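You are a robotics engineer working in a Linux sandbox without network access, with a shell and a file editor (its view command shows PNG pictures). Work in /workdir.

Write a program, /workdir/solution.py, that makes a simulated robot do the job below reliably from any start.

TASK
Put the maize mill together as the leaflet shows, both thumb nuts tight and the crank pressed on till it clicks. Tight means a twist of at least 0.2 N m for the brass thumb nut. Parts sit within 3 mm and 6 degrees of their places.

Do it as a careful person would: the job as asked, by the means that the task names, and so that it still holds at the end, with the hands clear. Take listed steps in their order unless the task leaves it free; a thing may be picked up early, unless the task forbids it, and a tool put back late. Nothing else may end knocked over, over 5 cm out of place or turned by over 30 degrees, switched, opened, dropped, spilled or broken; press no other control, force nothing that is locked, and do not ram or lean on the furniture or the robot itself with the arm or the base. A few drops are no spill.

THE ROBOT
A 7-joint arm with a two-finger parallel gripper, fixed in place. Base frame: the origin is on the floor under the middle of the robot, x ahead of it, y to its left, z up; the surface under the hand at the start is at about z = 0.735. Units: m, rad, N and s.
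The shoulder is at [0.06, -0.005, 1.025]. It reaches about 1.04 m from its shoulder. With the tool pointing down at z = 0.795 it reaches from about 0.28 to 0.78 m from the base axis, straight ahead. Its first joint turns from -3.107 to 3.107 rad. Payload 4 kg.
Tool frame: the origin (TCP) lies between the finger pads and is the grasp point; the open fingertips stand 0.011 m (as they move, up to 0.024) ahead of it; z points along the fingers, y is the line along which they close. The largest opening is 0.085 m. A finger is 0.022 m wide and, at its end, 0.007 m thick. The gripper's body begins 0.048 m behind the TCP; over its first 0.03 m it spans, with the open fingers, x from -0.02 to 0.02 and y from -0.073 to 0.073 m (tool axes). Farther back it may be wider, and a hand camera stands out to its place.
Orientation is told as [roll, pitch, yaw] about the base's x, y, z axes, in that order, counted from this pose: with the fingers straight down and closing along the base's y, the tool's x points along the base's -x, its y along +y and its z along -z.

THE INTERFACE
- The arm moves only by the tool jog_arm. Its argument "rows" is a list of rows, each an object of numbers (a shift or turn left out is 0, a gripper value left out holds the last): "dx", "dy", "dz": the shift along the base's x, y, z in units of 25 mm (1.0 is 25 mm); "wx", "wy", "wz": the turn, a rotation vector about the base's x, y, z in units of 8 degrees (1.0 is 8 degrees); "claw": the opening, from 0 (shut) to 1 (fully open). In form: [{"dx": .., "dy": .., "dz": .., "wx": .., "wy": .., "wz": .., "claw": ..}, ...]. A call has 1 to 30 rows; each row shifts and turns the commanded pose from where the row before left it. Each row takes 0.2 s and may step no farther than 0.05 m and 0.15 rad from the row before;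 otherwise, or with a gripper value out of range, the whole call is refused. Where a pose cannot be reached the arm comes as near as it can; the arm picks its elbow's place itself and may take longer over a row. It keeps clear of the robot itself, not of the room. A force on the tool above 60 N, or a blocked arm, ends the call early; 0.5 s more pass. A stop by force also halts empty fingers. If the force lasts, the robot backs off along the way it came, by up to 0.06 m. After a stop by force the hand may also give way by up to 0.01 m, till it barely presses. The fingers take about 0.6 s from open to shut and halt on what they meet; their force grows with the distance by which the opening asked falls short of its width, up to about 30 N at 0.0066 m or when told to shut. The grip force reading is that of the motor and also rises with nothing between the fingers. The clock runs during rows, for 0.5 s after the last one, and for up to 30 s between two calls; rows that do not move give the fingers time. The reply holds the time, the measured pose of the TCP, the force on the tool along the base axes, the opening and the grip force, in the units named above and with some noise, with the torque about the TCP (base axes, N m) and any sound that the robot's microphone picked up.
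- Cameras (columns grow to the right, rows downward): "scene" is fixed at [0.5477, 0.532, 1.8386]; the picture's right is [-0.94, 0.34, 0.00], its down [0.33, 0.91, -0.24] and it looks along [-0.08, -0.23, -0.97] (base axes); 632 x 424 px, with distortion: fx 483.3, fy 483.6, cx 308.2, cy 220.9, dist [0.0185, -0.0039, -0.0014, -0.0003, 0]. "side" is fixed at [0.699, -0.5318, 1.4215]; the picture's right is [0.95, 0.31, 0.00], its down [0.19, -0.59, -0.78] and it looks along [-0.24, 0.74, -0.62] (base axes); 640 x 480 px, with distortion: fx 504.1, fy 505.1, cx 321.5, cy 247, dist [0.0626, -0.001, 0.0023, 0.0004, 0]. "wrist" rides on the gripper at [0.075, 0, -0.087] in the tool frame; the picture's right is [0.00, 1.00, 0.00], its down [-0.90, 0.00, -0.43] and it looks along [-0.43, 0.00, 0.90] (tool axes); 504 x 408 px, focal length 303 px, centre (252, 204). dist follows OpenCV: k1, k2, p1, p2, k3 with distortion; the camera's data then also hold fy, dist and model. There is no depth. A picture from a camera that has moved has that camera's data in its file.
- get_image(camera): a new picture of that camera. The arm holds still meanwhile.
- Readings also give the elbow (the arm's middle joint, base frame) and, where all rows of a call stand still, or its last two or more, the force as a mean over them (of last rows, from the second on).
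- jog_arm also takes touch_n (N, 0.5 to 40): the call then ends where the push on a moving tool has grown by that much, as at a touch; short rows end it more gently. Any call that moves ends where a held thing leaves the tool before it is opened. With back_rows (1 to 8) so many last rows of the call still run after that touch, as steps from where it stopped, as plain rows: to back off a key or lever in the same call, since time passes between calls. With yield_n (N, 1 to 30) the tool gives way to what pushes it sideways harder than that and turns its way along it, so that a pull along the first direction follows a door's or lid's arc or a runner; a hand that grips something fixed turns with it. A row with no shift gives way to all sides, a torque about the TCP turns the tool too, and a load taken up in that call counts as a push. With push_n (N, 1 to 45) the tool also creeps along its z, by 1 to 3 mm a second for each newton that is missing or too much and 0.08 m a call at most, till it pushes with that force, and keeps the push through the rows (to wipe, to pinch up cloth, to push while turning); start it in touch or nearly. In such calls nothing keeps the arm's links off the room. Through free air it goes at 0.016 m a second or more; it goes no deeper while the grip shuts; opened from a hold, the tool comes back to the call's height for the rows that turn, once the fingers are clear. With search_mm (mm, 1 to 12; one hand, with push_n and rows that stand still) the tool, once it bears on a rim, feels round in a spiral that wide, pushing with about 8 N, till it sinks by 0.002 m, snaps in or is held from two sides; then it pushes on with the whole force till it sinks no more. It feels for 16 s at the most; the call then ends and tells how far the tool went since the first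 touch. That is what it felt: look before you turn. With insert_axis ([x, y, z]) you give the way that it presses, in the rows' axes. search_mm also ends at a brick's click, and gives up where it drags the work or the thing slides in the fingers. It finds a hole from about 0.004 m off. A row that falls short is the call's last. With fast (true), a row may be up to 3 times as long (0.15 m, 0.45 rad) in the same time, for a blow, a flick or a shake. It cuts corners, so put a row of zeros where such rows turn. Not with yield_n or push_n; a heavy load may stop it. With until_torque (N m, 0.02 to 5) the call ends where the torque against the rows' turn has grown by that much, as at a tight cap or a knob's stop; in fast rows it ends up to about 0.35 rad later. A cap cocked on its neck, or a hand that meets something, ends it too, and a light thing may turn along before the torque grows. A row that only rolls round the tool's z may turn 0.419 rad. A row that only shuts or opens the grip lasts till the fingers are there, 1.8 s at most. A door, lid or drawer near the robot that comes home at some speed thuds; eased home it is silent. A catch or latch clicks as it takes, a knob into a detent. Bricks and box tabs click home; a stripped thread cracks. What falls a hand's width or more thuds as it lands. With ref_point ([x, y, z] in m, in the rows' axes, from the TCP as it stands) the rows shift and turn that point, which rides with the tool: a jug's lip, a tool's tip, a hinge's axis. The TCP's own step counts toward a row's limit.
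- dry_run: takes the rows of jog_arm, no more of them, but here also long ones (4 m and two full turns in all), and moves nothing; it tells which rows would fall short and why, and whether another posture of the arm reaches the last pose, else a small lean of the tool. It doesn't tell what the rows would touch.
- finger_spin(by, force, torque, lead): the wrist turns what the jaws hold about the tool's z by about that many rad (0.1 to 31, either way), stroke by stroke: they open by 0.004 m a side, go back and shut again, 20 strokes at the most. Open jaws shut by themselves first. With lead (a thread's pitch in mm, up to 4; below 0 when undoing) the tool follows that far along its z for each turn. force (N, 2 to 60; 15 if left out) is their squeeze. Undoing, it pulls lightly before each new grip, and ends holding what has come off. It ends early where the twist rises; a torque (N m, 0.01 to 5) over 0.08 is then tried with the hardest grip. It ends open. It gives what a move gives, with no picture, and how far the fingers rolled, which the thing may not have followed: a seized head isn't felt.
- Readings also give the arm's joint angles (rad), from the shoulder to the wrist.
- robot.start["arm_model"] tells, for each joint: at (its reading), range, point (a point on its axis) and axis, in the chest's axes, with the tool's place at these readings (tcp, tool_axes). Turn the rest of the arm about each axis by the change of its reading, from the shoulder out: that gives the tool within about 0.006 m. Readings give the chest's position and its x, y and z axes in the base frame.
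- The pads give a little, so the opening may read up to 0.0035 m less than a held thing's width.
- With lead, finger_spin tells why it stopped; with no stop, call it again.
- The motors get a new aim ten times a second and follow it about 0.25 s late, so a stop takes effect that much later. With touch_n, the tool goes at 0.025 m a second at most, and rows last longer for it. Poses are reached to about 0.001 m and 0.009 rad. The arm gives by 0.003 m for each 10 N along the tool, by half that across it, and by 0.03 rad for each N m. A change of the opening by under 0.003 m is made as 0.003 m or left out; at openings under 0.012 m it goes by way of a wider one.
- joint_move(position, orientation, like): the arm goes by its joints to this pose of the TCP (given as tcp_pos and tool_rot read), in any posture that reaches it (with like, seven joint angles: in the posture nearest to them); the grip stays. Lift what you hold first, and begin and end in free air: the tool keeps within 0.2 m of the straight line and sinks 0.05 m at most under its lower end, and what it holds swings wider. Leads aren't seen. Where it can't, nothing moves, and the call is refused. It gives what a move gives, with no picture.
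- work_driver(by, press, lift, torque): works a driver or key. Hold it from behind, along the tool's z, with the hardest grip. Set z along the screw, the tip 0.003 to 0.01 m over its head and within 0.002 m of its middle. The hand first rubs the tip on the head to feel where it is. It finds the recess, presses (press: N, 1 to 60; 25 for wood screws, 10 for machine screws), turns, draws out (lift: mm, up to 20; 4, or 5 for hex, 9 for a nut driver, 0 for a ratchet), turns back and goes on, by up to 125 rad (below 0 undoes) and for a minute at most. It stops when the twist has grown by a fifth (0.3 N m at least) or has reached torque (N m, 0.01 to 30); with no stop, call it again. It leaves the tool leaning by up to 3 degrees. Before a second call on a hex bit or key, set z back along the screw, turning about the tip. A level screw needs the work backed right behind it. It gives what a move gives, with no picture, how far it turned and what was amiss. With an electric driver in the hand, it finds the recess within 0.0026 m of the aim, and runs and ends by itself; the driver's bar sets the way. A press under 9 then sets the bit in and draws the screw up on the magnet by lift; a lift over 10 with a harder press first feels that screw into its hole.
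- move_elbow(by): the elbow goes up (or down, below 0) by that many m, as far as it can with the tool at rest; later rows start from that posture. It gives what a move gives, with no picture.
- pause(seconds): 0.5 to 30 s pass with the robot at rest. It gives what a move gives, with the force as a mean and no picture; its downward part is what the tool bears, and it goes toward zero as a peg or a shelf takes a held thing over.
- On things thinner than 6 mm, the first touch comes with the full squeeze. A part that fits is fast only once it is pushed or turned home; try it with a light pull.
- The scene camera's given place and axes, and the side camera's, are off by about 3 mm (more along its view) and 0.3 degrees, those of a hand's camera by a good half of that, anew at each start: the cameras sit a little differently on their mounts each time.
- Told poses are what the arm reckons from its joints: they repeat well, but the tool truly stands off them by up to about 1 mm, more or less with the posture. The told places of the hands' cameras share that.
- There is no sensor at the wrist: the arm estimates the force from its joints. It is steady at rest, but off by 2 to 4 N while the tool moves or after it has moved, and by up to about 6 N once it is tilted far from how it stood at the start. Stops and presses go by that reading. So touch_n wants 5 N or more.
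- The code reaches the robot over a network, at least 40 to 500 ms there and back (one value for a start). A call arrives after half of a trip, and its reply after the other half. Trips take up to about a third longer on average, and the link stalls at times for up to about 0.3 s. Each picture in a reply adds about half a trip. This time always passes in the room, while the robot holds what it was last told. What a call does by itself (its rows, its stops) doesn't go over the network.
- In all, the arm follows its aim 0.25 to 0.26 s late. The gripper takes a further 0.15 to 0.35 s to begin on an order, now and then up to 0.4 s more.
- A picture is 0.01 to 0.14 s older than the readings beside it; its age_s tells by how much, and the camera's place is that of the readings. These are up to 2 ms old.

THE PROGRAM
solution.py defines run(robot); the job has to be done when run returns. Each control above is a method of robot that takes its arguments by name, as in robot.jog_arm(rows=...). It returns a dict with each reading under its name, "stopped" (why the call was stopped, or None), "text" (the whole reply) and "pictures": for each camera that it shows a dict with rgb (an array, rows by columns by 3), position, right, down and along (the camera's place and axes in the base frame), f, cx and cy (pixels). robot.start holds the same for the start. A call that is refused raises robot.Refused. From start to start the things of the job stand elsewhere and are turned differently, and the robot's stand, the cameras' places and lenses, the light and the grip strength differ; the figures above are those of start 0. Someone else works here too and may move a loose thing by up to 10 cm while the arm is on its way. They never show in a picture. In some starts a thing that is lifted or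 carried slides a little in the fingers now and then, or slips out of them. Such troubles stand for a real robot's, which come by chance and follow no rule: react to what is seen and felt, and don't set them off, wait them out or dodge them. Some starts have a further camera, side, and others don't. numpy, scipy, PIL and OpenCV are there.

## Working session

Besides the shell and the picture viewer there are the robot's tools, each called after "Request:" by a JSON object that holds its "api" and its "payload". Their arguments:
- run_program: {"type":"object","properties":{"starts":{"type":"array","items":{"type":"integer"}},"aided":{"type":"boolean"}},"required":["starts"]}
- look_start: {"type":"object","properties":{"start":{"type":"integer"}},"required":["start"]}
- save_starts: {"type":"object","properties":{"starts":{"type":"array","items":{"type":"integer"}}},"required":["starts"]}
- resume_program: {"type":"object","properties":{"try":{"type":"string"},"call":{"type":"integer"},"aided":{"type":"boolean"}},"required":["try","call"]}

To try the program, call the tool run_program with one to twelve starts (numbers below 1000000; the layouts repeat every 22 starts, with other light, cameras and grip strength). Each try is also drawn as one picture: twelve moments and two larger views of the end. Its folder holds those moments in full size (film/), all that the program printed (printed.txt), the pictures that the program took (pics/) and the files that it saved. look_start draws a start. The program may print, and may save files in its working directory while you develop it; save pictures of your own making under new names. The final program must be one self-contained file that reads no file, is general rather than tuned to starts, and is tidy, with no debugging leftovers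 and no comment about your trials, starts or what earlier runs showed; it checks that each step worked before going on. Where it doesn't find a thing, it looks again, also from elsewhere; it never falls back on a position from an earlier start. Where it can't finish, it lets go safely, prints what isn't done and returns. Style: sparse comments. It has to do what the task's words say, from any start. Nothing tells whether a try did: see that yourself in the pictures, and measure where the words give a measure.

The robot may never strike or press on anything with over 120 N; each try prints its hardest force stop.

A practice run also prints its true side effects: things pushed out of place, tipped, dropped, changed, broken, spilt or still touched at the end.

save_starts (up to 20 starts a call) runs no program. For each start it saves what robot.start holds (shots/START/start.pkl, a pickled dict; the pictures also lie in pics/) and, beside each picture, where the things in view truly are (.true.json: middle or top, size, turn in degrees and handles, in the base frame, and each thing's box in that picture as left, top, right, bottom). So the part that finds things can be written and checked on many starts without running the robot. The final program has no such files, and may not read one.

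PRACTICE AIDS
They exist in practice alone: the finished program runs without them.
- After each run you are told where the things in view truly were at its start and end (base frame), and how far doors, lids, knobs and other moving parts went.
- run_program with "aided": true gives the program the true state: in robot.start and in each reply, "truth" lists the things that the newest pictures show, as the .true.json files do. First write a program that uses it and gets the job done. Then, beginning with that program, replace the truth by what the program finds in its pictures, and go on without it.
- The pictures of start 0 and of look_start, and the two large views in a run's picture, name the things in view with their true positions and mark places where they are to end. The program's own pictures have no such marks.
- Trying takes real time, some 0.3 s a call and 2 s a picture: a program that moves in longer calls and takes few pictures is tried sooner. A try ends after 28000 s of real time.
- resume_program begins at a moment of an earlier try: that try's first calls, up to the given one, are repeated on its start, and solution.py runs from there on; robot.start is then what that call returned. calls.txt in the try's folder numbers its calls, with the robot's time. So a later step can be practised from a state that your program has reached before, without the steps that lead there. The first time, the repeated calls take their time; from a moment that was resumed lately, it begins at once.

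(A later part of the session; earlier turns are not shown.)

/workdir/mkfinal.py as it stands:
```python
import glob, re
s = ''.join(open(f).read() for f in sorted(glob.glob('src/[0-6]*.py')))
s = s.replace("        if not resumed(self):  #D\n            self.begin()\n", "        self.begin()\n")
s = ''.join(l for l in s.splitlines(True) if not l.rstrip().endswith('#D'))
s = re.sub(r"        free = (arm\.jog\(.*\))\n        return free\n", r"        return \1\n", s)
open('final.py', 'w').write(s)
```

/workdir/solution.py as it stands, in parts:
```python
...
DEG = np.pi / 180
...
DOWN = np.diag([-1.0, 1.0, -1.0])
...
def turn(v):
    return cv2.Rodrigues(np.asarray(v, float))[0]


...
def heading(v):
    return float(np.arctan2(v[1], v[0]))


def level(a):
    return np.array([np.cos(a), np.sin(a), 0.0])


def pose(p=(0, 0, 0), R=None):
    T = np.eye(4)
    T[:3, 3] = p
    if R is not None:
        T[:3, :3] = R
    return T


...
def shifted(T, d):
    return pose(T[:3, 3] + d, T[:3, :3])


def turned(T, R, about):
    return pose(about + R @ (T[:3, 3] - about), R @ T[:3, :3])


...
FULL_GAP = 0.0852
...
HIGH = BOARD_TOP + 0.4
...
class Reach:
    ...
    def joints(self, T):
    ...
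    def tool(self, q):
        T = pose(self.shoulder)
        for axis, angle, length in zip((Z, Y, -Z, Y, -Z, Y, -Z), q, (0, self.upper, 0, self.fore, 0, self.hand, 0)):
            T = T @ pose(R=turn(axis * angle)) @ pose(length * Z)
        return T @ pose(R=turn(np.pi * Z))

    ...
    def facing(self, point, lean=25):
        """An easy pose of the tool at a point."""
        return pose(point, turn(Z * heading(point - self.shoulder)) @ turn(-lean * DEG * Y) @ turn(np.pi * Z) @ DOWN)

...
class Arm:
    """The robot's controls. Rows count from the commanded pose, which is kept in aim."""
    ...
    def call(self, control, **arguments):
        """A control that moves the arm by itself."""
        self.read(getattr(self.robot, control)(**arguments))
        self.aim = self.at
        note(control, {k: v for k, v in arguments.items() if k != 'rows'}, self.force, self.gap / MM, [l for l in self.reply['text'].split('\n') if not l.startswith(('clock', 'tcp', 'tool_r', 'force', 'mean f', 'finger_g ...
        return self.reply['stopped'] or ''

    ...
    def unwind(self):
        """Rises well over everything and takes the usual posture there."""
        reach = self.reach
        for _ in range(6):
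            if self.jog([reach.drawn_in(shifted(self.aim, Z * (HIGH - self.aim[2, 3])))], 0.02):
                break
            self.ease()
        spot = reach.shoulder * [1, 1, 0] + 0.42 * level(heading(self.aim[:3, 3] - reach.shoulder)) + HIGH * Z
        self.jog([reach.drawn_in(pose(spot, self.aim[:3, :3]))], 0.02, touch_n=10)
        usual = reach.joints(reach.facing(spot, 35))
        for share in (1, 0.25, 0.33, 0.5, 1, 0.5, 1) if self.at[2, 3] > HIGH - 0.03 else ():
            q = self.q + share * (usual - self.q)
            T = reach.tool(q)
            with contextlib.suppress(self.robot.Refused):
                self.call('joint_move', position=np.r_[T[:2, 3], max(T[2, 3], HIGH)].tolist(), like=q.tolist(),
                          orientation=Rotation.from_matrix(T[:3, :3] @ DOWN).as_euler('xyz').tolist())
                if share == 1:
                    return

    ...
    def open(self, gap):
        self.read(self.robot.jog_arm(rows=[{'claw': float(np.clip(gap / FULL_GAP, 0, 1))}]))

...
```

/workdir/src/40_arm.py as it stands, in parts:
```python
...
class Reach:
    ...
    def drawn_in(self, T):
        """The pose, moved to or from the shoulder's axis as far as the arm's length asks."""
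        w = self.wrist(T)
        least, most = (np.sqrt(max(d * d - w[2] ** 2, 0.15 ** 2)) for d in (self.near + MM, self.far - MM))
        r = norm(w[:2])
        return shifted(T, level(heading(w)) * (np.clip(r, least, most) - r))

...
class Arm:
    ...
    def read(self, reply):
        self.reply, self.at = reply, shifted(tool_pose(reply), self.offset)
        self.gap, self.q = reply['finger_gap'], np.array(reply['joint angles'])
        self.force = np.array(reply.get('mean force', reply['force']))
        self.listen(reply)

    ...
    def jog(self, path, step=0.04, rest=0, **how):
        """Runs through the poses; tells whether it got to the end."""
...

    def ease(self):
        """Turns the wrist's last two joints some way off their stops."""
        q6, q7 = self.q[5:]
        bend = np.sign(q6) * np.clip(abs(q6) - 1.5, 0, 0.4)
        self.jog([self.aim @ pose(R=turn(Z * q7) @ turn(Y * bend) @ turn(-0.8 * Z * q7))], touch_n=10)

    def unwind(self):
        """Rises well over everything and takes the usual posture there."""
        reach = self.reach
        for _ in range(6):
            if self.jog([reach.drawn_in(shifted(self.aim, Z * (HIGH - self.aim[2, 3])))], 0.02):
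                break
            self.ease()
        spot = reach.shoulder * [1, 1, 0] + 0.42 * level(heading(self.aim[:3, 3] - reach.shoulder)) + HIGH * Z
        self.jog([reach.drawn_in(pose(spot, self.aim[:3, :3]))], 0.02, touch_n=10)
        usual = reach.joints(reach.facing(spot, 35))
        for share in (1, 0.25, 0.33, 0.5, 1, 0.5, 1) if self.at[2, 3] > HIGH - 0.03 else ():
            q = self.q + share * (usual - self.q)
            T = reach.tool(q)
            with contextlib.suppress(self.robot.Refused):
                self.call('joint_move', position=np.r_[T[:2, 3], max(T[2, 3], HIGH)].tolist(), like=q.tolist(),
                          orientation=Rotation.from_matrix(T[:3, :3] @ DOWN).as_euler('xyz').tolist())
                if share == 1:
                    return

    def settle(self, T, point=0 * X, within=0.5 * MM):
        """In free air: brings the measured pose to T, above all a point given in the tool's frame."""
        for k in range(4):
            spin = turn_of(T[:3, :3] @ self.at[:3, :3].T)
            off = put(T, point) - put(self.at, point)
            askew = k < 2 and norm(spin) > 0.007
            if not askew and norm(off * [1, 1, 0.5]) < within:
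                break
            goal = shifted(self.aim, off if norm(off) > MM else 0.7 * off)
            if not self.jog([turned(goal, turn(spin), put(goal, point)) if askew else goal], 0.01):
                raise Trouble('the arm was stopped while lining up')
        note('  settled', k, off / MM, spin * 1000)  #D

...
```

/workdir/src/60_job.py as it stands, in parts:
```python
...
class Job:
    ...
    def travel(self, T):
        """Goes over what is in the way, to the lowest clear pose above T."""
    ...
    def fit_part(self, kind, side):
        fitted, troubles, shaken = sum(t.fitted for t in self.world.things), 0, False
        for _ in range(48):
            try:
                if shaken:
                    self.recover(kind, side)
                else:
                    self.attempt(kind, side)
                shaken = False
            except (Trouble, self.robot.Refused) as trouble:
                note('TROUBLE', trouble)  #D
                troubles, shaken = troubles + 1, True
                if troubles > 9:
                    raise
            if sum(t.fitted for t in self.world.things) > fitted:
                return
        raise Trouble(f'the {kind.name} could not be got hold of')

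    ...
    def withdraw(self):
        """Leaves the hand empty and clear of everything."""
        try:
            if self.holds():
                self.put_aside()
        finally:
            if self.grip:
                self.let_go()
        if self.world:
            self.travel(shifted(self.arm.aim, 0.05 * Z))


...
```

Request:
{"api": "resume_program", "payload": {"try": "026_start233", "call": 1}}

```text
start 233: the program ran to its end; ended at 14 s after 14 calls; force stops 0; side effects: none; picture: runs/027_start233/film.png
truly, at the start (base frame, m): mill foot middle [0.319, 0.429, 0.843], turned -113.0 degrees; enamel meal cup middle [0.395, 0.621, 0.768], turned -145.0 degrees; mill chamber middle [0.261, 0.71, 0.758], turned -172.0 degrees; grinding ring middle [0.098, 0.527, 0.759], turned -133.0 degrees; mill spindle middle [0.743, 0.203, 0.813], turned -44.0 degrees; grinding cone middle [0.011, 0.546, 0.769], turned 174.0 degrees; mill hopper middle [0.457, 0.233, 0.772], turned -158.0 degrees; mill bridge middle [0.617, 0.142, 0.755], turned 95.0 degrees; short mill pillar middle [0.09, 0.441, 0.775], turned 19.0 degrees; long mill pillar middle [0.201, 0.564, 0.785], turned -44.0 degrees; short mill pillar middle [0.131, 0.418, 0.775], turned 80.0 degrees; long mill pillar middle [0.108, 0.655, 0.785], turned -44.0 degrees; mill crank middle [0.425, 0.083, 0.751], turned 146.0 degrees; brass thumb nut middle [0.545, 0.401, 0.751], turned 24.0 degrees; brass thumb nut middle [0.677, 0.237, 0.751], turned 130.0 degrees
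truly, at the end (base frame, m): mill foot middle [0.319, 0.429, 0.843], turned -113.0 degrees; enamel meal cup middle [0.395, 0.621, 0.768], turned -145.0 degrees; mill chamber middle [0.261, 0.71, 0.758], turned -172.0 degrees; grinding ring middle [0.098, 0.527, 0.759], turned -133.0 degrees; mill spindle middle [0.743, 0.203, 0.813], turned -44.0 degrees; grinding cone middle [0.011, 0.546, 0.769], turned 174.0 degrees; mill hopper middle [0.457, 0.233, 0.772], turned -158.0 degrees; mill bridge middle [0.617, 0.142, 0.755], turned 95.0 degrees; short mill pillar middle [0.09, 0.441, 0.775], turned 19.0 degrees; long mill pillar middle [0.201, 0.564, 0.785], turned -44.0 degrees; short mill pillar middle [0.131, 0.418, 0.775], turned 80.0 degrees; long mill pillar middle [0.108, 0.655, 0.785], turned -44.0 degrees; mill crank middle [0.425, 0.083, 0.751], turned 146.0 degrees; brass thumb nut middle [0.545, 0.401, 0.751], turned 24.0 degrees; brass thumb nut middle [0.677, 0.237, 0.751], turned 130.0 degrees
[ 1.73  0.17 -0.01  1.54  0.    1.44  1.41] [-0.    0.38  1.09] 3.139592653589831
  halted reach [-0.6  1.7  1.3] [ 1.72  0.16 -0.01  1.51  0.    1.46  1.41] [  0.    0.1 -46.6]
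  halted reach [ 0.1 -0.6  0. ] [1.73 0.16 0.   1.51 0.   1.46 1.23] [-0.2  0.  -0.2]
  halted reach [ 0.2 -0.6 -0.1] [1.73 0.16 0.   1.51 0.   1.46 1.24] [  0.1   0.  -46.7]
  halted reach [ 0.3 -0.6 -0.1] [1.73 0.16 0.   1.51 0.   1.46 1.24] [0. 0. 0.]
  halted reach [ 0.2 -0.7 -0.1] [1.73 0.16 0.   1.51 0.   1.46 1.24] [  0.    0.  -46.7]
  halted reach [ 0.1 -0.6 -0.1] [1.73 0.16 0.   1.51 0.   1.46 1.24] [0. 0. 0.]
  halted reach [ 0.1 -0.5 -0.1] [1.73 0.16 0.   1.51 0.   1.46 1.24] [  0.    0.  -46.7]
  halted reach [ 0.3 -0.6 -0.1] [1.73 0.16 0.   1.51 0.   1.46 1.24] [0. 0. 0.]
  halted reach [ 0.2 -0.5 -0.2] [1.73 0.16 0.   1.51 0.   1.46 1.24] [  0.    0.  -46.7]
  halted reach [ 0.2 -0.7 -0.1] [1.73 0.16 0.   1.51 0.   1.46 1.24] [0. 0. 0.]
  halted reach [ 0.3 -0.6 -0.2] [1.73 0.16 0.   1.51 0.   1.46 1.24] [  0.    0.  -46.7]
  halted reach [ 0.2 -0.6 -0.2] [1.73 0.16 0.   1.51 0.   1.46 1.24] [0. 0. 0.]
  halted reach [-0.5  0.9  0.2] [1.73 0.17 0.   1.5  0.   1.48 1.23] [  6.12 -35.66 -43.6 ]
-> [1.73 0.17 0.   1.5  0.   1.48 1.23] [-0.    0.38  1.1 ] 14.4
```

```bash
cd /workdir && cat > exp5.py <<'E'
def note(*a): print(*[np.round(x,2) if isinstance(x,np.ndarray) else x for x in a])
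def run(robot):
    np.set_printoptions(precision=2, suppress=True, linewidth=200)
    arm = Arm(robot); reach = arm.reach
    def dry(name, rows):
        print(name, '|', robot.dry_run(rows=rows)['text'].replace('\n', ' ')[:230])
    z = arm.at[:3,2]
    def row(shift, spin): return dict(zip(('dx','dy','dz','wx','wy','wz'), np.r_[np.array(shift)/0.025, np.array(spin)/(8*DEG)].round(5).tolist()))
    dry('roll+', [row(0*X, z*0.1)]*8)
    dry('roll-', [row(0*X, -z*0.1)]*8)
    dry('up', [row(0.015*Z, 0*X)]*4)
    dry('x', [row(0.015*X, 0*X)]*8)
    dry('y', [row(0.015*Y, 0*X)]*8)
    dry('x then up', [row(0.015*X, 0*X)]*3+[row(0.015*Z, 0*X)]*4)
    spot = reach.shoulder * [1, 1, 0] + 0.42 * level(heading(arm.aim[:3, 3] - reach.shoulder)) + HIGH * Z
    q = reach.joints(reach.facing(spot, 35)); T = reach.tool(q)
    try:
        arm.call('joint_move', position=T[:3,3].tolist(), like=q.tolist(), orientation=Rotation.from_matrix(T[:3, :3] @ DOWN).as_euler('xyz').tolist())
    except robot.Refused as e: print('refused', e)
    print('->', arm.q, arm.at[:3,3], arm.reply['clock'])
E
cat src/[0-4]*.py exp5.py > solution.py; python - <<'E'
import glob,pickle,numpy as np
rows=[]
for f in sorted(glob.glob('/workdir/shots/*/start.pkl'),key=lambda f:int(f.split('/')[-2])):
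    s=pickle.load(open(f,'rb')); n=int(f.split('/')[-2]); rows.append((n%22,n,np.round(s['tcp_pos'],2).tolist(),np.round(s['joint angles'],1).tolist()))
for r in sorted(rows): print(*r)
E
```

```text
0 0 [0.49, 0.2, 1.01] [0.1, 0.5, -0.6, 1.4, 0.3, 1.3, 2.5]
0 22 [0.43, 0.16, 1.08] [-0.2, 0.3, -0.8, 1.5, 0.2, 1.4, 2.5]
1 1 [0.51, -0.18, 1.02] [0.0, 0.5, 0.7, 1.4, -0.3, 1.4, -2.5]
1 23 [0.32, 0.33, 1.07] [0.9, 0.3, -0.0, 1.5, 0.0, 1.4, 2.2]
2 2 [0.01, 0.38, 1.08] [1.7, 0.2, -0.0, 1.6, 0.0, 1.4, 1.4]
2 24 [0.45, 0.1, 1.1] [-0.5, 0.3, -1.0, 1.4, 0.3, 1.5, 2.6]
3 3 [0.45, 0.07, 1.07] [-0.6, 0.4, -1.1, 1.5, 0.4, 1.5, 2.6]
3 25 [0.36, -0.29, 1.05] [-0.8, 0.3, 0.0, 1.5, -0.0, 1.4, -2.3]
4 4 [0.41, 0.27, 1.07] [0.5, 0.3, -0.2, 1.4, 0.1, 1.4, 2.4]
4 26 [0.42, 0.19, 1.1] [0.1, 0.3, -0.5, 1.4, 0.1, 1.5, 2.5]
5 5 [0.5, -0.21, 1.04] [-0.1, 0.5, 0.6, 1.3, -0.3, 1.4, -2.5]
5 27 [0.46, 0.33, 1.04] [0.6, 0.5, -0.1, 1.2, 0.1, 1.4, 2.4]
6 6 [0.49, -0.23, 1.04] [-0.1, 0.5, 0.7, 1.3, -0.3, 1.4, -2.4]
6 28 [0.39, -0.24, 1.1] [-0.3, 0.2, 0.4, 1.4, -0.1, 1.5, -2.4]
7 7 [0.04, 0.46, 1.02] [1.6, 0.4, -0.0, 1.5, 0.0, 1.3, 1.5]
7 29 [0.15, 0.44, 1.04] [1.4, 0.3, -0.0, 1.4, 0.0, 1.3, 1.8]
8 8 [0.47, 0.16, 1.04] [-0.2, 0.4, -0.8, 1.4, 0.3, 1.4, 2.5]
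8 30 [0.18, 0.42, 1.03] [1.3, 0.3, 0.0, 1.5, -0.0, 1.3, 1.8]
9 9 [0.44, 0.31, 1.04] [0.6, 0.5, -0.1, 1.3, 0.0, 1.4, 2.4]
9 31 [0.44, 0.15, 1.04] [-0.4, 0.4, -1.1, 1.6, 0.4, 1.4, 2.4]
10 10 [-0.01, 0.47, 1.02] [1.7, 0.4, -0.1, 1.4, 0.0, 1.3, 1.4]
10 32 [-0.0, 0.38, 1.06] [1.7, 0.2, -0.0, 1.6, 0.0, 1.4, 1.4]
11 11 [0.48, 0.07, 1.07] [-0.5, 0.5, -1.1, 1.4, 0.4, 1.5, 2.6]
11 33 [0.38, 0.26, 1.01] [0.5, 0.3, -0.2, 1.6, 0.1, 1.2, 2.4]
12 12 [0.0, -0.38, 1.1] [-1.7, 0.2, 0.0, 1.5, -0.0, 1.5, -1.4]
12 34 [0.26, -0.33, 1.04] [-1.0, 0.2, 0.1, 1.6, -0.0, 1.3, -2.1]
13 13 [0.37, 0.28, 1.01] [0.6, 0.3, -0.2, 1.6, 0.1, 1.2, 2.4]
13 35 [0.08, 0.45, 1.0] [1.5, 0.4, -0.1, 1.5, 0.0, 1.2, 1.6]
14 14 [0.01, -0.38, 1.07] [-1.7, 0.2, 0.0, 1.6, -0.0, 1.4, -1.4]
14 36 [0.38, -0.3, 1.03] [-0.6, 0.3, 0.2, 1.5, -0.1, 1.3, -2.3]
15 15 [0.09, 0.45, 1.06] [1.5, 0.3, 0.1, 1.4, -0.0, 1.4, 1.7]
15 37 [0.3, 0.35, 1.0] [0.9, 0.3, -0.1, 1.6, 0.0, 1.2, 2.2]
16 16 [0.38, -0.25, 1.01] [-0.4, 0.3, 0.3, 1.6, -0.1, 1.2, -2.4]
16 38 [0.43, 0.16, 1.1] [-0.3, 0.4, -1.1, 1.4, 0.4, 1.5, 2.4]
17 17 [0.42, -0.18, 1.09] [0.0, 0.2, 0.6, 1.5, -0.1, 1.5, -2.5]
17 39 [0.3, 0.35, 1.08] [1.0, 0.3, 0.0, 1.4, -0.0, 1.4, 2.2]
18 18 [0.35, -0.3, 1.09] [-0.8, 0.2, 0.0, 1.4, 0.0, 1.5, -2.3]
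19 19 [0.48, 0.25, 1.03] [0.3, 0.5, -0.5, 1.3, 0.2, 1.4, 2.4]
20 20 [0.44, 0.15, 1.09] [-0.4, 0.4, -1.1, 1.4, 0.4, 1.5, 2.4]
21 21 [0.34, 0.31, 1.03] [0.8, 0.3, -0.0, 1.6, 0.0, 1.3, 2.3]
```

Request:
{"api": "resume_program", "payload": {"try": "026_start233", "call": 1}}

```text
start 233: the program ran to its end; ended at 7 s after 7 calls; force stops 0; side effects: none; picture: runs/028_start233/film.png
truly, at the start (base frame, m): mill foot middle [0.319, 0.429, 0.843], turned -113.0 degrees; enamel meal cup middle [0.395, 0.621, 0.768], turned -145.0 degrees; mill chamber middle [0.261, 0.71, 0.758], turned -172.0 degrees; grinding ring middle [0.098, 0.527, 0.759], turned -133.0 degrees; mill spindle middle [0.743, 0.203, 0.813], turned -44.0 degrees; grinding cone middle [0.011, 0.546, 0.769], turned 174.0 degrees; mill hopper middle [0.457, 0.233, 0.772], turned -158.0 degrees; mill bridge middle [0.617, 0.142, 0.755], turned 95.0 degrees; short mill pillar middle [0.09, 0.441, 0.775], turned 19.0 degrees; long mill pillar middle [0.201, 0.564, 0.785], turned -44.0 degrees; short mill pillar middle [0.131, 0.418, 0.775], turned 80.0 degrees; long mill pillar middle [0.108, 0.655, 0.785], turned -44.0 degrees; mill crank middle [0.425, 0.083, 0.751], turned 146.0 degrees; brass thumb nut middle [0.545, 0.401, 0.751], turned 24.0 degrees; brass thumb nut middle [0.677, 0.237, 0.751], turned 130.0 degrees
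truly, at the end (base frame, m): mill foot middle [0.319, 0.429, 0.843], turned -113.0 degrees; enamel meal cup middle [0.395, 0.621, 0.768], turned -145.0 degrees; mill chamber middle [0.261, 0.71, 0.758], turned -172.0 degrees; grinding ring middle [0.098, 0.527, 0.759], turned -133.0 degrees; mill spindle middle [0.743, 0.203, 0.813], turned -44.0 degrees; grinding cone middle [0.011, 0.546, 0.769], turned 174.0 degrees; mill hopper middle [0.457, 0.233, 0.772], turned -158.0 degrees; mill bridge middle [0.617, 0.142, 0.755], turned 95.0 degrees; short mill pillar middle [0.09, 0.441, 0.775], turned 19.0 degrees; long mill pillar middle [0.201, 0.564, 0.785], turned -44.0 degrees; short mill pillar middle [0.131, 0.418, 0.775], turned 80.0 degrees; long mill pillar middle [0.108, 0.655, 0.785], turned -44.0 degrees; mill crank middle [0.425, 0.083, 0.751], turned 146.0 degrees; brass thumb nut middle [0.545, 0.401, 0.751], turned 24.0 degrees; brass thumb nut middle [0.677, 0.237, 0.751], turned 130.0 degrees
roll+ | every row is in reach
roll- | every row is in reach
up | would fall short: row 1, 2, 3, 4 (row 1: the arm would meet the robot's body; short by 0.007 m and 0.0 rad; another posture of the arm reaches the last pose)
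x | every row is in reach
y | would fall short: row 3 (row 3: the arm would meet the robot's body; short by 0.015 m and 0.0 rad; another posture of the arm reaches the last pose)
x then up | would fall short: row 4 (row 4: the arm would meet the robot's body; short by 0.015 m and 0.0 rad; another posture of the arm reaches the last pose)
joint_move {'position': [-0.008436839395346226, 0.4141765755347996, 1.1440000000000001], 'like': [1.7472748657684216, -0.16492434333489503, 0.0, 1.8706601632947708, -5.88852969912852e-18, 0.8249915954319021, -3.423770604286357e-17], 'orientation': [1.1102230246251565e-16, 0.6108652381980151, -1.3943177878213713]} [-0.3  0.   0.2] 85.3 ['ft_torque: [-0.13, -0.07, -0.11]', 'grasp_force: 0.1']
-> [ 1.65 -0.16 -0.06  1.87 -0.05  0.82  0.06] [-0.01  0.41  1.14] 7.3
```

```bash
cd /workdir && python - <<'E'
def ed(p,*pairs):
    s=open(p).read()
    for a,b in pairs:
        assert s.count(a)==1,(p,a,s.count(a))
        s=s.replace(a,b)
    open(p,'w').write(s)
ed('src/40_arm.py',
('''        """Turns the wrist's last two joints some way off their stops."""
        q6, q7 = self.q[5:]
        bend = np.sign(q6) * np.clip(abs(q6) - 1.5, 0, 0.4)
        self.jog([self.aim @ pose(R=turn(Z * q7) @ turn(Y * bend) @ turn(-0.8 * Z * q7))], touch_n=10)
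''','''        """Turns the last two joints off their stops and, if it is high enough, the arm away from the robot's side."""
        q6, q7 = self.q[5:]
        bend = np.sign(q6) * np.clip(abs(q6) - 1.5, 0, 0.4)
        T = self.aim @ pose(R=turn(Z * q7) @ turn(Y * bend) @ turn(-0.8 * Z * q7))
        ahead = -0.1 * heading(T[:3, 3]) * (T[2, 3] > HIGH - 0.15)
        self.jog([turned(T, turn(Z * ahead), self.reach.shoulder)], touch_n=10)
'''))
ed('src/60_job.py',
('''                if troubles > 9:
                    raise
''','''                if troubles > 9:
                    raise
                print('Trying again:', trouble)
'''),
("self.travel(shifted(self.arm.aim, 0.05 * Z))","self.travel(shifted(self.arm.aim, 0.1 * Z))"))
E
cat > exp5.py <<'E'
def note(*a): print(a[0], end=';')
def run(robot):
    np.set_printoptions(precision=2, suppress=True, linewidth=200)
    arm = Arm(robot)
    q = arm.q
    arm.open(FULL_GAP); arm.unwind()
    print(q, '->', arm.q, arm.at[:3,3], arm.reply['clock'])
E
cat src/[0-4]*.py exp5.py > solution.py
```

```text
(no output)
```

Request:
{"api": "run_program", "payload": {"starts": [233,2,10,14]}}

```text
start 233: the program ran to its end; ended at 21 s after 15 calls; force stops 0; side effects: none; picture: runs/029_start233/film.png
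truly, at the start (base frame, m): mill foot middle [0.319, 0.429, 0.843], turned -113.0 degrees; enamel meal cup middle [0.395, 0.621, 0.768], turned -145.0 degrees; mill chamber middle [0.261, 0.71, 0.758], turned -172.0 degrees; grinding ring middle [0.098, 0.527, 0.759], turned -133.0 degrees; mill spindle middle [0.743, 0.203, 0.813], turned -44.0 degrees; grinding cone middle [0.011, 0.546, 0.769], turned 174.0 degrees; mill hopper middle [0.457, 0.233, 0.772], turned -158.0 degrees; mill bridge middle [0.617, 0.142, 0.755], turned 95.0 degrees; short mill pillar middle [0.09, 0.441, 0.775], turned 19.0 degrees; long mill pillar middle [0.201, 0.564, 0.785], turned -44.0 degrees; short mill pillar middle [0.131, 0.418, 0.775], turned 80.0 degrees; long mill pillar middle [0.108, 0.655, 0.785], turned -44.0 degrees; mill crank middle [0.425, 0.083, 0.751], turned 146.0 degrees; brass thumb nut middle [0.545, 0.401, 0.751], turned 24.0 degrees; brass thumb nut middle [0.677, 0.237, 0.751], turned 130.0 degrees
truly, at the end (base frame, m): mill foot middle [0.319, 0.429, 0.843], turned -113.0 degrees; enamel meal cup middle [0.395, 0.621, 0.768], turned -145.0 degrees; mill chamber middle [0.261, 0.71, 0.758], turned -172.0 degrees; grinding ring middle [0.098, 0.527, 0.759], turned -133.0 degrees; mill spindle middle [0.743, 0.203, 0.813], turned -44.0 degrees; grinding cone middle [0.011, 0.546, 0.769], turned 174.0 degrees; mill hopper middle [0.457, 0.233, 0.772], turned -158.0 degrees; mill bridge middle [0.617, 0.142, 0.755], turned 95.0 degrees; short mill pillar middle [0.09, 0.441, 0.775], turned 19.0 degrees; long mill pillar middle [0.201, 0.564, 0.785], turned -44.0 degrees; short mill pillar middle [0.131, 0.418, 0.775], turned 80.0 degrees; long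 mill pillar middle [0.108, 0.655, 0.785], turned -44.0 degrees; mill crank middle [0.425, 0.083, 0.751], turned 146.0 degrees; brass thumb nut middle [0.545, 0.401, 0.751], turned 24.0 degrees; brass thumb nut middle [0.677, 0.237, 0.751], turned 130.0 degrees
  halted;  halted;  halted;  halted;  halted;  halted;  halted;  halted;  halted;  halted;  halted;  halted;joint_move;[ 1.73  0.17 -0.01  1.54  0.    1.44  1.41] -> [ 1.63 -0.16  0.06  1.87 -0.    0.83  0.02] [0.06 0.42 1.14] 21.3

start 2: the program ran to its end; ended at 22 s after 15 calls; force stops 0; side effects: none; picture: runs/029_start2/film.png
truly, at the start (base frame, m): mill foot middle [0.322, 0.409, 0.843], turned -57.0 degrees; enamel meal cup middle [0.102, 0.441, 0.769], turned -81.0 degrees; mill chamber middle [0.269, 0.753, 0.757], turned 63.0 degrees; grinding ring middle [0.024, 0.535, 0.759], turned 45.0 degrees; mill spindle middle [0.692, 0.246, 0.813], turned -45.0 degrees; grinding cone middle [0.006, 0.605, 0.769], turned 122.0 degrees; mill hopper middle [0.462, 0.262, 0.772], turned 45.0 degrees; mill bridge middle [0.57, 0.174, 0.755], turned -164.0 degrees; short mill pillar middle [0.078, 0.84, 0.745], turned -140.0 degrees; long mill pillar middle [0.154, 0.614, 0.785], turned -45.0 degrees; short mill pillar middle [-0.034, 0.723, 0.745], turned -131.0 degrees; long mill pillar middle [0.062, 0.706, 0.785], turned -45.0 degrees; mill crank middle [0.27, 0.24, 0.753], turned -57.0 degrees; brass thumb nut middle [0.592, 0.061, 0.742], turned 44.0 degrees; brass thumb nut middle [0.639, 0.327, 0.751], turned 149.0 degrees
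truly, at the end (base frame, m): mill foot middle [0.322, 0.409, 0.843], turned -57.0 degrees; enamel meal cup middle [0.102, 0.441, 0.769], turned -81.0 degrees; mill chamber middle [0.269, 0.753, 0.757], turned 63.0 degrees; grinding ring middle [0.024, 0.535, 0.759], turned 45.0 degrees; mill spindle middle [0.692, 0.246, 0.813], turned -45.0 degrees; grinding cone middle [0.006, 0.605, 0.769], turned 122.0 degrees; mill hopper middle [0.462, 0.262, 0.772], turned 45.0 degrees; mill bridge middle [0.57, 0.174, 0.755], turned -164.0 degrees; short mill pillar middle [0.078, 0.84, 0.745], turned -140.0 degrees; long mill pillar middle [0.154, 0.614, 0.785], turned -45.0 degrees; short mill pillar middle [-0.034, 0.723, 0.745], turned -131.0 degrees; long mill pillar middle [0.062, 0.706, 0.785], turned -45.0 degrees; mill crank middle [0.27, 0.24, 0.753], turned -57.0 degrees; brass thumb nut middle [0.592, 0.061, 0.742], turned 44.0 degrees; brass thumb nut middle [0.639, 0.327, 0.751], turned 149.0 degrees
  halted;  halted;  halted;  halted;  halted;  halted;  halted;  halted;  halted;  halted;  halted;  halted;joint_move;[ 1.7   0.16 -0.01  1.56  0.    1.41  1.44] -> [ 1.56 -0.16  0.02  1.87 -0.02  0.83  0.04] [0.07 0.42 1.14] 22.2

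start 10: the program ran to its end; ended at 13 s after 4 calls; force stops 0; side effects: none; picture: runs/029_start10/film.png
truly, at the start (base frame, m): mill foot middle [0.451, 0.409, 0.843], turned -45.0 degrees; enamel meal cup middle [0.286, 0.346, 0.769], turned 112.0 degrees; mill chamber middle [0.324, 0.663, 0.758], turned -41.0 degrees; grinding ring middle [0.189, 0.535, 0.759], turned 55.0 degrees; mill spindle middle [0.798, 0.211, 0.813], turned -45.0 degrees; grinding cone middle [0.089, 0.639, 0.769], turned -118.0 degrees; mill hopper middle [0.642, 0.332, 0.772], turned -112.0 degrees; mill bridge middle [0.675, 0.139, 0.755], turned -46.0 degrees; short mill pillar middle [0.296, 0.605, 0.775], turned 126.0 degrees; long mill pillar middle [0.26, 0.578, 0.785], turned -45.0 degrees; short mill pillar middle [0.247, 0.767, 0.775], turned 24.0 degrees; long mill pillar middle [0.168, 0.67, 0.785], turned -45.0 degrees; mill crank middle [0.41, 0.198, 0.752], turned -130.0 degrees; brass thumb nut middle [0.395, 0.299, 0.751], turned 102.0 degrees; brass thumb nut middle [0.48, 0.095, 0.744], turned -22.0 degrees
truly, at the end (base frame, m): mill foot middle [0.451, 0.409, 0.843], turned -45.0 degrees; enamel meal cup middle [0.286, 0.346, 0.769], turned 112.0 degrees; mill chamber middle [0.324, 0.663, 0.758], turned -41.0 degrees; grinding ring middle [0.189, 0.535, 0.759], turned 55.0 degrees; mill spindle middle [0.798, 0.211, 0.813], turned -45.0 degrees; grinding cone middle [0.089, 0.639, 0.769], turned -118.0 degrees; mill hopper middle [0.642, 0.332, 0.772], turned -112.0 degrees; mill bridge middle [0.675, 0.139, 0.755], turned -46.0 degrees; short mill pillar middle [0.296, 0.605, 0.775], turned 126.0 degrees; long mill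 pillar middle [0.26, 0.578, 0.785], turned -45.0 degrees; short mill pillar middle [0.247, 0.767, 0.775], turned 24.0 degrees; long mill pillar middle [0.168, 0.67, 0.785], turned -45.0 degrees; mill crank middle [0.41, 0.198, 0.752], turned -130.0 degrees; brass thumb nut middle [0.395, 0.299, 0.751], turned 102.0 degrees; brass thumb nut middle [0.48, 0.095, 0.744], turned -22.0 degrees
joint_move;[ 1.67  0.42 -0.06  1.41  0.02  1.32  1.42] -> [ 1.7  -0.16  0.01  1.87 -0.02  0.83  0.04] [0.   0.42 1.14] 12.9

start 14: the program ran to its end; ended at 10 s after 4 calls; force stops 0; side effects: none; picture: runs/029_start14/film.png
truly, at the start (base frame, m): mill foot middle [0.337, -0.507, 0.843], turned -93.0 degrees; enamel meal cup middle [0.5, -0.353, 0.769], turned -73.0 degrees; mill chamber middle [0.637, -0.626, 0.758], turned -165.0 degrees; grinding ring middle [0.632, -0.339, 0.759], turned 180.0 degrees; mill spindle middle [-0.065, -0.613, 0.813], turned -180.0 degrees; grinding cone middle [0.743, -0.396, 0.769], turned -11.0 degrees; mill hopper middle [0.12, -0.588, 0.772], turned -180.0 degrees; mill bridge middle [0.04, -0.483, 0.755], turned 177.0 degrees; short mill pillar middle [0.341, -0.363, 0.775], turned 170.0 degrees; long mill pillar middle [0.575, -0.493, 0.785], turned -180.0 degrees; short mill pillar middle [0.506, -0.459, 0.775], turned -44.0 degrees; long mill pillar middle [0.705, -0.493, 0.785], turned -180.0 degrees; mill crank middle [0.005, -0.429, 0.756], turned -10.0 degrees; brass thumb nut middle [-0.108, -0.514, 0.751], turned -174.0 degrees; brass thumb nut middle [-0.004, -0.664, 0.748], turned 148.0 degrees
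truly, at the end (base frame, m): mill foot middle [0.337, -0.507, 0.843], turned -93.0 degrees; enamel meal cup middle [0.5, -0.353, 0.769], turned -73.0 degrees; mill chamber middle [0.637, -0.626, 0.758], turned -165.0 degrees; grinding ring middle [0.632, -0.339, 0.759], turned 180.0 degrees; mill spindle middle [-0.065, -0.613, 0.813], turned -180.0 degrees; grinding cone middle [0.743, -0.396, 0.769], turned -11.0 degrees; mill hopper middle [0.12, -0.588, 0.772], turned -180.0 degrees; mill bridge middle [0.04, -0.483, 0.755], turned 177.0 degrees; short mill pillar middle [0.341, -0.363, 0.775], turned 170.0 degrees; long mill pillar middle [0.575, -0.493, 0.785], turned -180.0 degrees; short mill pillar middle [0.506, -0.459, 0.775], turned -44.0 degrees; long mill pillar middle [0.705, -0.493, 0.785], turned -180.0 degrees; mill crank middle [0.005, -0.429, 0.756], turned -10.0 degrees; brass thumb nut middle [-0.108, -0.514, 0.751], turned -174.0 degrees; brass thumb nut middle [-0.004, -0.664, 0.748], turned 148.0 degrees
joint_move;[-1.67  0.17  0.04  1.61 -0.01  1.37 -1.44] -> [-1.62 -0.17  0.07  1.87  0.01  0.83  0.  ] [ 0.01 -0.42  1.14] 9.9
```

```bash
cd /workdir && python - <<'E'
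p='src/40_arm.py'; s=open(p).read()
old=s[s.index("    def ease(self):"):s.index("    def settle(")]
new='''    def ease(self):
        """Turns the wrist's last two joints some way off their stops."""
        q6, q7 = self.q[5:]
        bend = np.sign(q6) * np.clip(abs(q6) - 1.5, 0, 0.4)
        self.jog([self.aim @ pose(R=turn(Z * q7) @ turn(Y * bend) @ turn(-0.8 * Z * q7))], touch_n=10)

    def rise(self):
        """Tells whether it got well over everything."""
        for _ in range(6):
            self.jog([self.reach.drawn_in(shifted(self.aim, Z * (HIGH - self.aim[2, 3])))], 0.02)
            if self.at[2, 3] > HIGH - 0.08:
                return True
            self.ease()
        return False

    def unwind(self):
        """Takes the usual posture high up, in stages if it can't at once."""
        if not self.rise():
            return
        reach = self.reach
        spot = reach.shoulder * [1, 1, 0] + 0.42 * level(heading(self.aim[:3, 3] - reach.shoulder)) + HIGH * Z
        self.jog([reach.drawn_in(pose(spot, self.aim[:3, :3]))], 0.02, touch_n=10)
        usual = reach.joints(reach.facing(spot, 35))
        for share in (1, 0.25, 0.33, 0.5, 1, 0.5, 1):
            q = self.q + share * (usual - self.q)
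            T = reach.tool(q)
            with contextlib.suppress(self.robot.Refused):
                self.call('joint_move', position=np.r_[T[:2, 3], max(T[2, 3], HIGH)].tolist(), like=q.tolist(),
                          orientation=Rotation.from_matrix(T[:3, :3] @ DOWN).as_euler('xyz').tolist())
                if share == 1:
                    return

'''
s=s.replace(old,new); open(p,'w').write(s)
E
cat src/[0-4]*.py exp5.py > solution.py
```

```text
(no output)
```

Request:
{"api": "run_program", "payload": {"starts": [233,2]}}

```text
start 233: the program ran to its end; ended at 8 s after 4 calls; force stops 0; side effects: none; picture: runs/030_start233/film.png
truly, at the start (base frame, m): mill foot middle [0.319, 0.429, 0.843], turned -113.0 degrees; enamel meal cup middle [0.395, 0.621, 0.768], turned -145.0 degrees; mill chamber middle [0.261, 0.71, 0.758], turned -172.0 degrees; grinding ring middle [0.098, 0.527, 0.759], turned -133.0 degrees; mill spindle middle [0.743, 0.203, 0.813], turned -44.0 degrees; grinding cone middle [0.011, 0.546, 0.769], turned 174.0 degrees; mill hopper middle [0.457, 0.233, 0.772], turned -158.0 degrees; mill bridge middle [0.617, 0.142, 0.755], turned 95.0 degrees; short mill pillar middle [0.09, 0.441, 0.775], turned 19.0 degrees; long mill pillar middle [0.201, 0.564, 0.785], turned -44.0 degrees; short mill pillar middle [0.131, 0.418, 0.775], turned 80.0 degrees; long mill pillar middle [0.108, 0.655, 0.785], turned -44.0 degrees; mill crank middle [0.425, 0.083, 0.751], turned 146.0 degrees; brass thumb nut middle [0.545, 0.401, 0.751], turned 24.0 degrees; brass thumb nut middle [0.677, 0.237, 0.751], turned 130.0 degrees
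truly, at the end (base frame, m): mill foot middle [0.319, 0.429, 0.843], turned -113.0 degrees; enamel meal cup middle [0.395, 0.621, 0.768], turned -145.0 degrees; mill chamber middle [0.261, 0.71, 0.758], turned -172.0 degrees; grinding ring middle [0.098, 0.527, 0.759], turned -133.0 degrees; mill spindle middle [0.743, 0.203, 0.813], turned -44.0 degrees; grinding cone middle [0.011, 0.546, 0.769], turned 174.0 degrees; mill hopper middle [0.457, 0.233, 0.772], turned -158.0 degrees; mill bridge middle [0.617, 0.142, 0.755], turned 95.0 degrees; short mill pillar middle [0.09, 0.441, 0.775], turned 19.0 degrees; long mill pillar middle [0.201, 0.564, 0.785], turned -44.0 degrees; short mill pillar middle [0.131, 0.418, 0.775], turned 80.0 degrees; long mill pillar middle [0.108, 0.655, 0.785], turned -44.0 degrees; mill crank middle [0.425, 0.083, 0.751], turned 146.0 degrees; brass thumb nut middle [0.545, 0.401, 0.751], turned 24.0 degrees; brass thumb nut middle [0.677, 0.237, 0.751], turned 130.0 degrees
  halted;  halted;joint_move;[ 1.73  0.17 -0.01  1.54  0.    1.44  1.41] -> [ 1.65 -0.16 -0.06  1.87 -0.04  0.83  0.06] [-0.01  0.41  1.14] 8.1

start 2: the program ran to its end; ended at 8 s after 4 calls; force stops 0; side effects: none; picture: runs/030_start2/film.png
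truly, at the start (base frame, m): mill foot middle [0.322, 0.409, 0.843], turned -57.0 degrees; enamel meal cup middle [0.102, 0.441, 0.769], turned -81.0 degrees; mill chamber middle [0.269, 0.753, 0.757], turned 63.0 degrees; grinding ring middle [0.024, 0.535, 0.759], turned 45.0 degrees; mill spindle middle [0.692, 0.246, 0.813], turned -45.0 degrees; grinding cone middle [0.006, 0.605, 0.769], turned 122.0 degrees; mill hopper middle [0.462, 0.262, 0.772], turned 45.0 degrees; mill bridge middle [0.57, 0.174, 0.755], turned -164.0 degrees; short mill pillar middle [0.078, 0.84, 0.745], turned -140.0 degrees; long mill pillar middle [0.154, 0.614, 0.785], turned -45.0 degrees; short mill pillar middle [-0.034, 0.723, 0.745], turned -131.0 degrees; long mill pillar middle [0.062, 0.706, 0.785], turned -45.0 degrees; mill crank middle [0.27, 0.24, 0.753], turned -57.0 degrees; brass thumb nut middle [0.592, 0.061, 0.742], turned 44.0 degrees; brass thumb nut middle [0.639, 0.327, 0.751], turned 149.0 degrees
truly, at the end (base frame, m): mill foot middle [0.322, 0.409, 0.843], turned -57.0 degrees; enamel meal cup middle [0.102, 0.441, 0.769], turned -81.0 degrees; mill chamber middle [0.269, 0.753, 0.757], turned 63.0 degrees; grinding ring middle [0.024, 0.535, 0.759], turned 45.0 degrees; mill spindle middle [0.692, 0.246, 0.813], turned -45.0 degrees; grinding cone middle [0.006, 0.605, 0.769], turned 122.0 degrees; mill hopper middle [0.462, 0.262, 0.772], turned 45.0 degrees; mill bridge middle [0.57, 0.174, 0.755], turned -164.0 degrees; short mill pillar middle [0.078, 0.84, 0.745], turned -140.0 degrees; long mill pillar middle [0.154, 0.614, 0.785], turned -45.0 degrees; short mill pillar middle [-0.034, 0.723, 0.745], turned -131.0 degrees; long mill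 pillar middle [0.062, 0.706, 0.785], turned -45.0 degrees; mill crank middle [0.27, 0.24, 0.753], turned -57.0 degrees; brass thumb nut middle [0.592, 0.061, 0.742], turned 44.0 degrees; brass thumb nut middle [0.639, 0.327, 0.751], turned 149.0 degrees
  halted;  halted;joint_move;[ 1.7   0.16 -0.01  1.56  0.    1.41  1.44] -> [ 1.69 -0.17 -0.01  1.87 -0.02  0.82  0.04] [0.   0.42 1.14] 8.2
```

```bash
cd /workdir && python mkfinal.py && cp final.py solution.py && cp final.py final_B.py && python -c "import solution" && diff final_A.py final_B.py; awk 'length>120' solution.py; md5sum solution.py
```

```text
1072,1074c1072,1073
<     def unwind(self):
<         """Rises well over everything and takes the usual posture there."""
<         reach = self.reach
---
>     def rise(self):
>         """Tells whether it got well over everything."""
1076,1077c1075,1077
<             if self.jog([reach.drawn_in(shifted(self.aim, Z * (HIGH - self.aim[2, 3])))], 0.02):
<                 break
---
>             self.jog([self.reach.drawn_in(shifted(self.aim, Z * (HIGH - self.aim[2, 3])))], 0.02)
>             if self.at[2, 3] > HIGH - 0.08:
>                 return True
1078a1079,1085
>         return False
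> 
>     def unwind(self):
>         """Takes the usual posture high up, in stages if it can't at once."""
>         if not self.rise():
>             return
>         reach = self.reach
1082c1089
<         for share in (1, 0.25, 0.33, 0.5, 1, 0.5, 1) if self.at[2, 3] > HIGH - 0.03 else ():
---
>         for share in (1, 0.25, 0.33, 0.5, 1, 0.5, 1):
1865a1873
>                 print('Trying again:', trouble)
1885c1893
<             self.travel(shifted(self.arm.aim, 0.05 * Z))
---
>             self.travel(shifted(self.arm.aim, 0.1 * Z))
d80212800ccd341cc0421c109dc2e58d  solution.py
```

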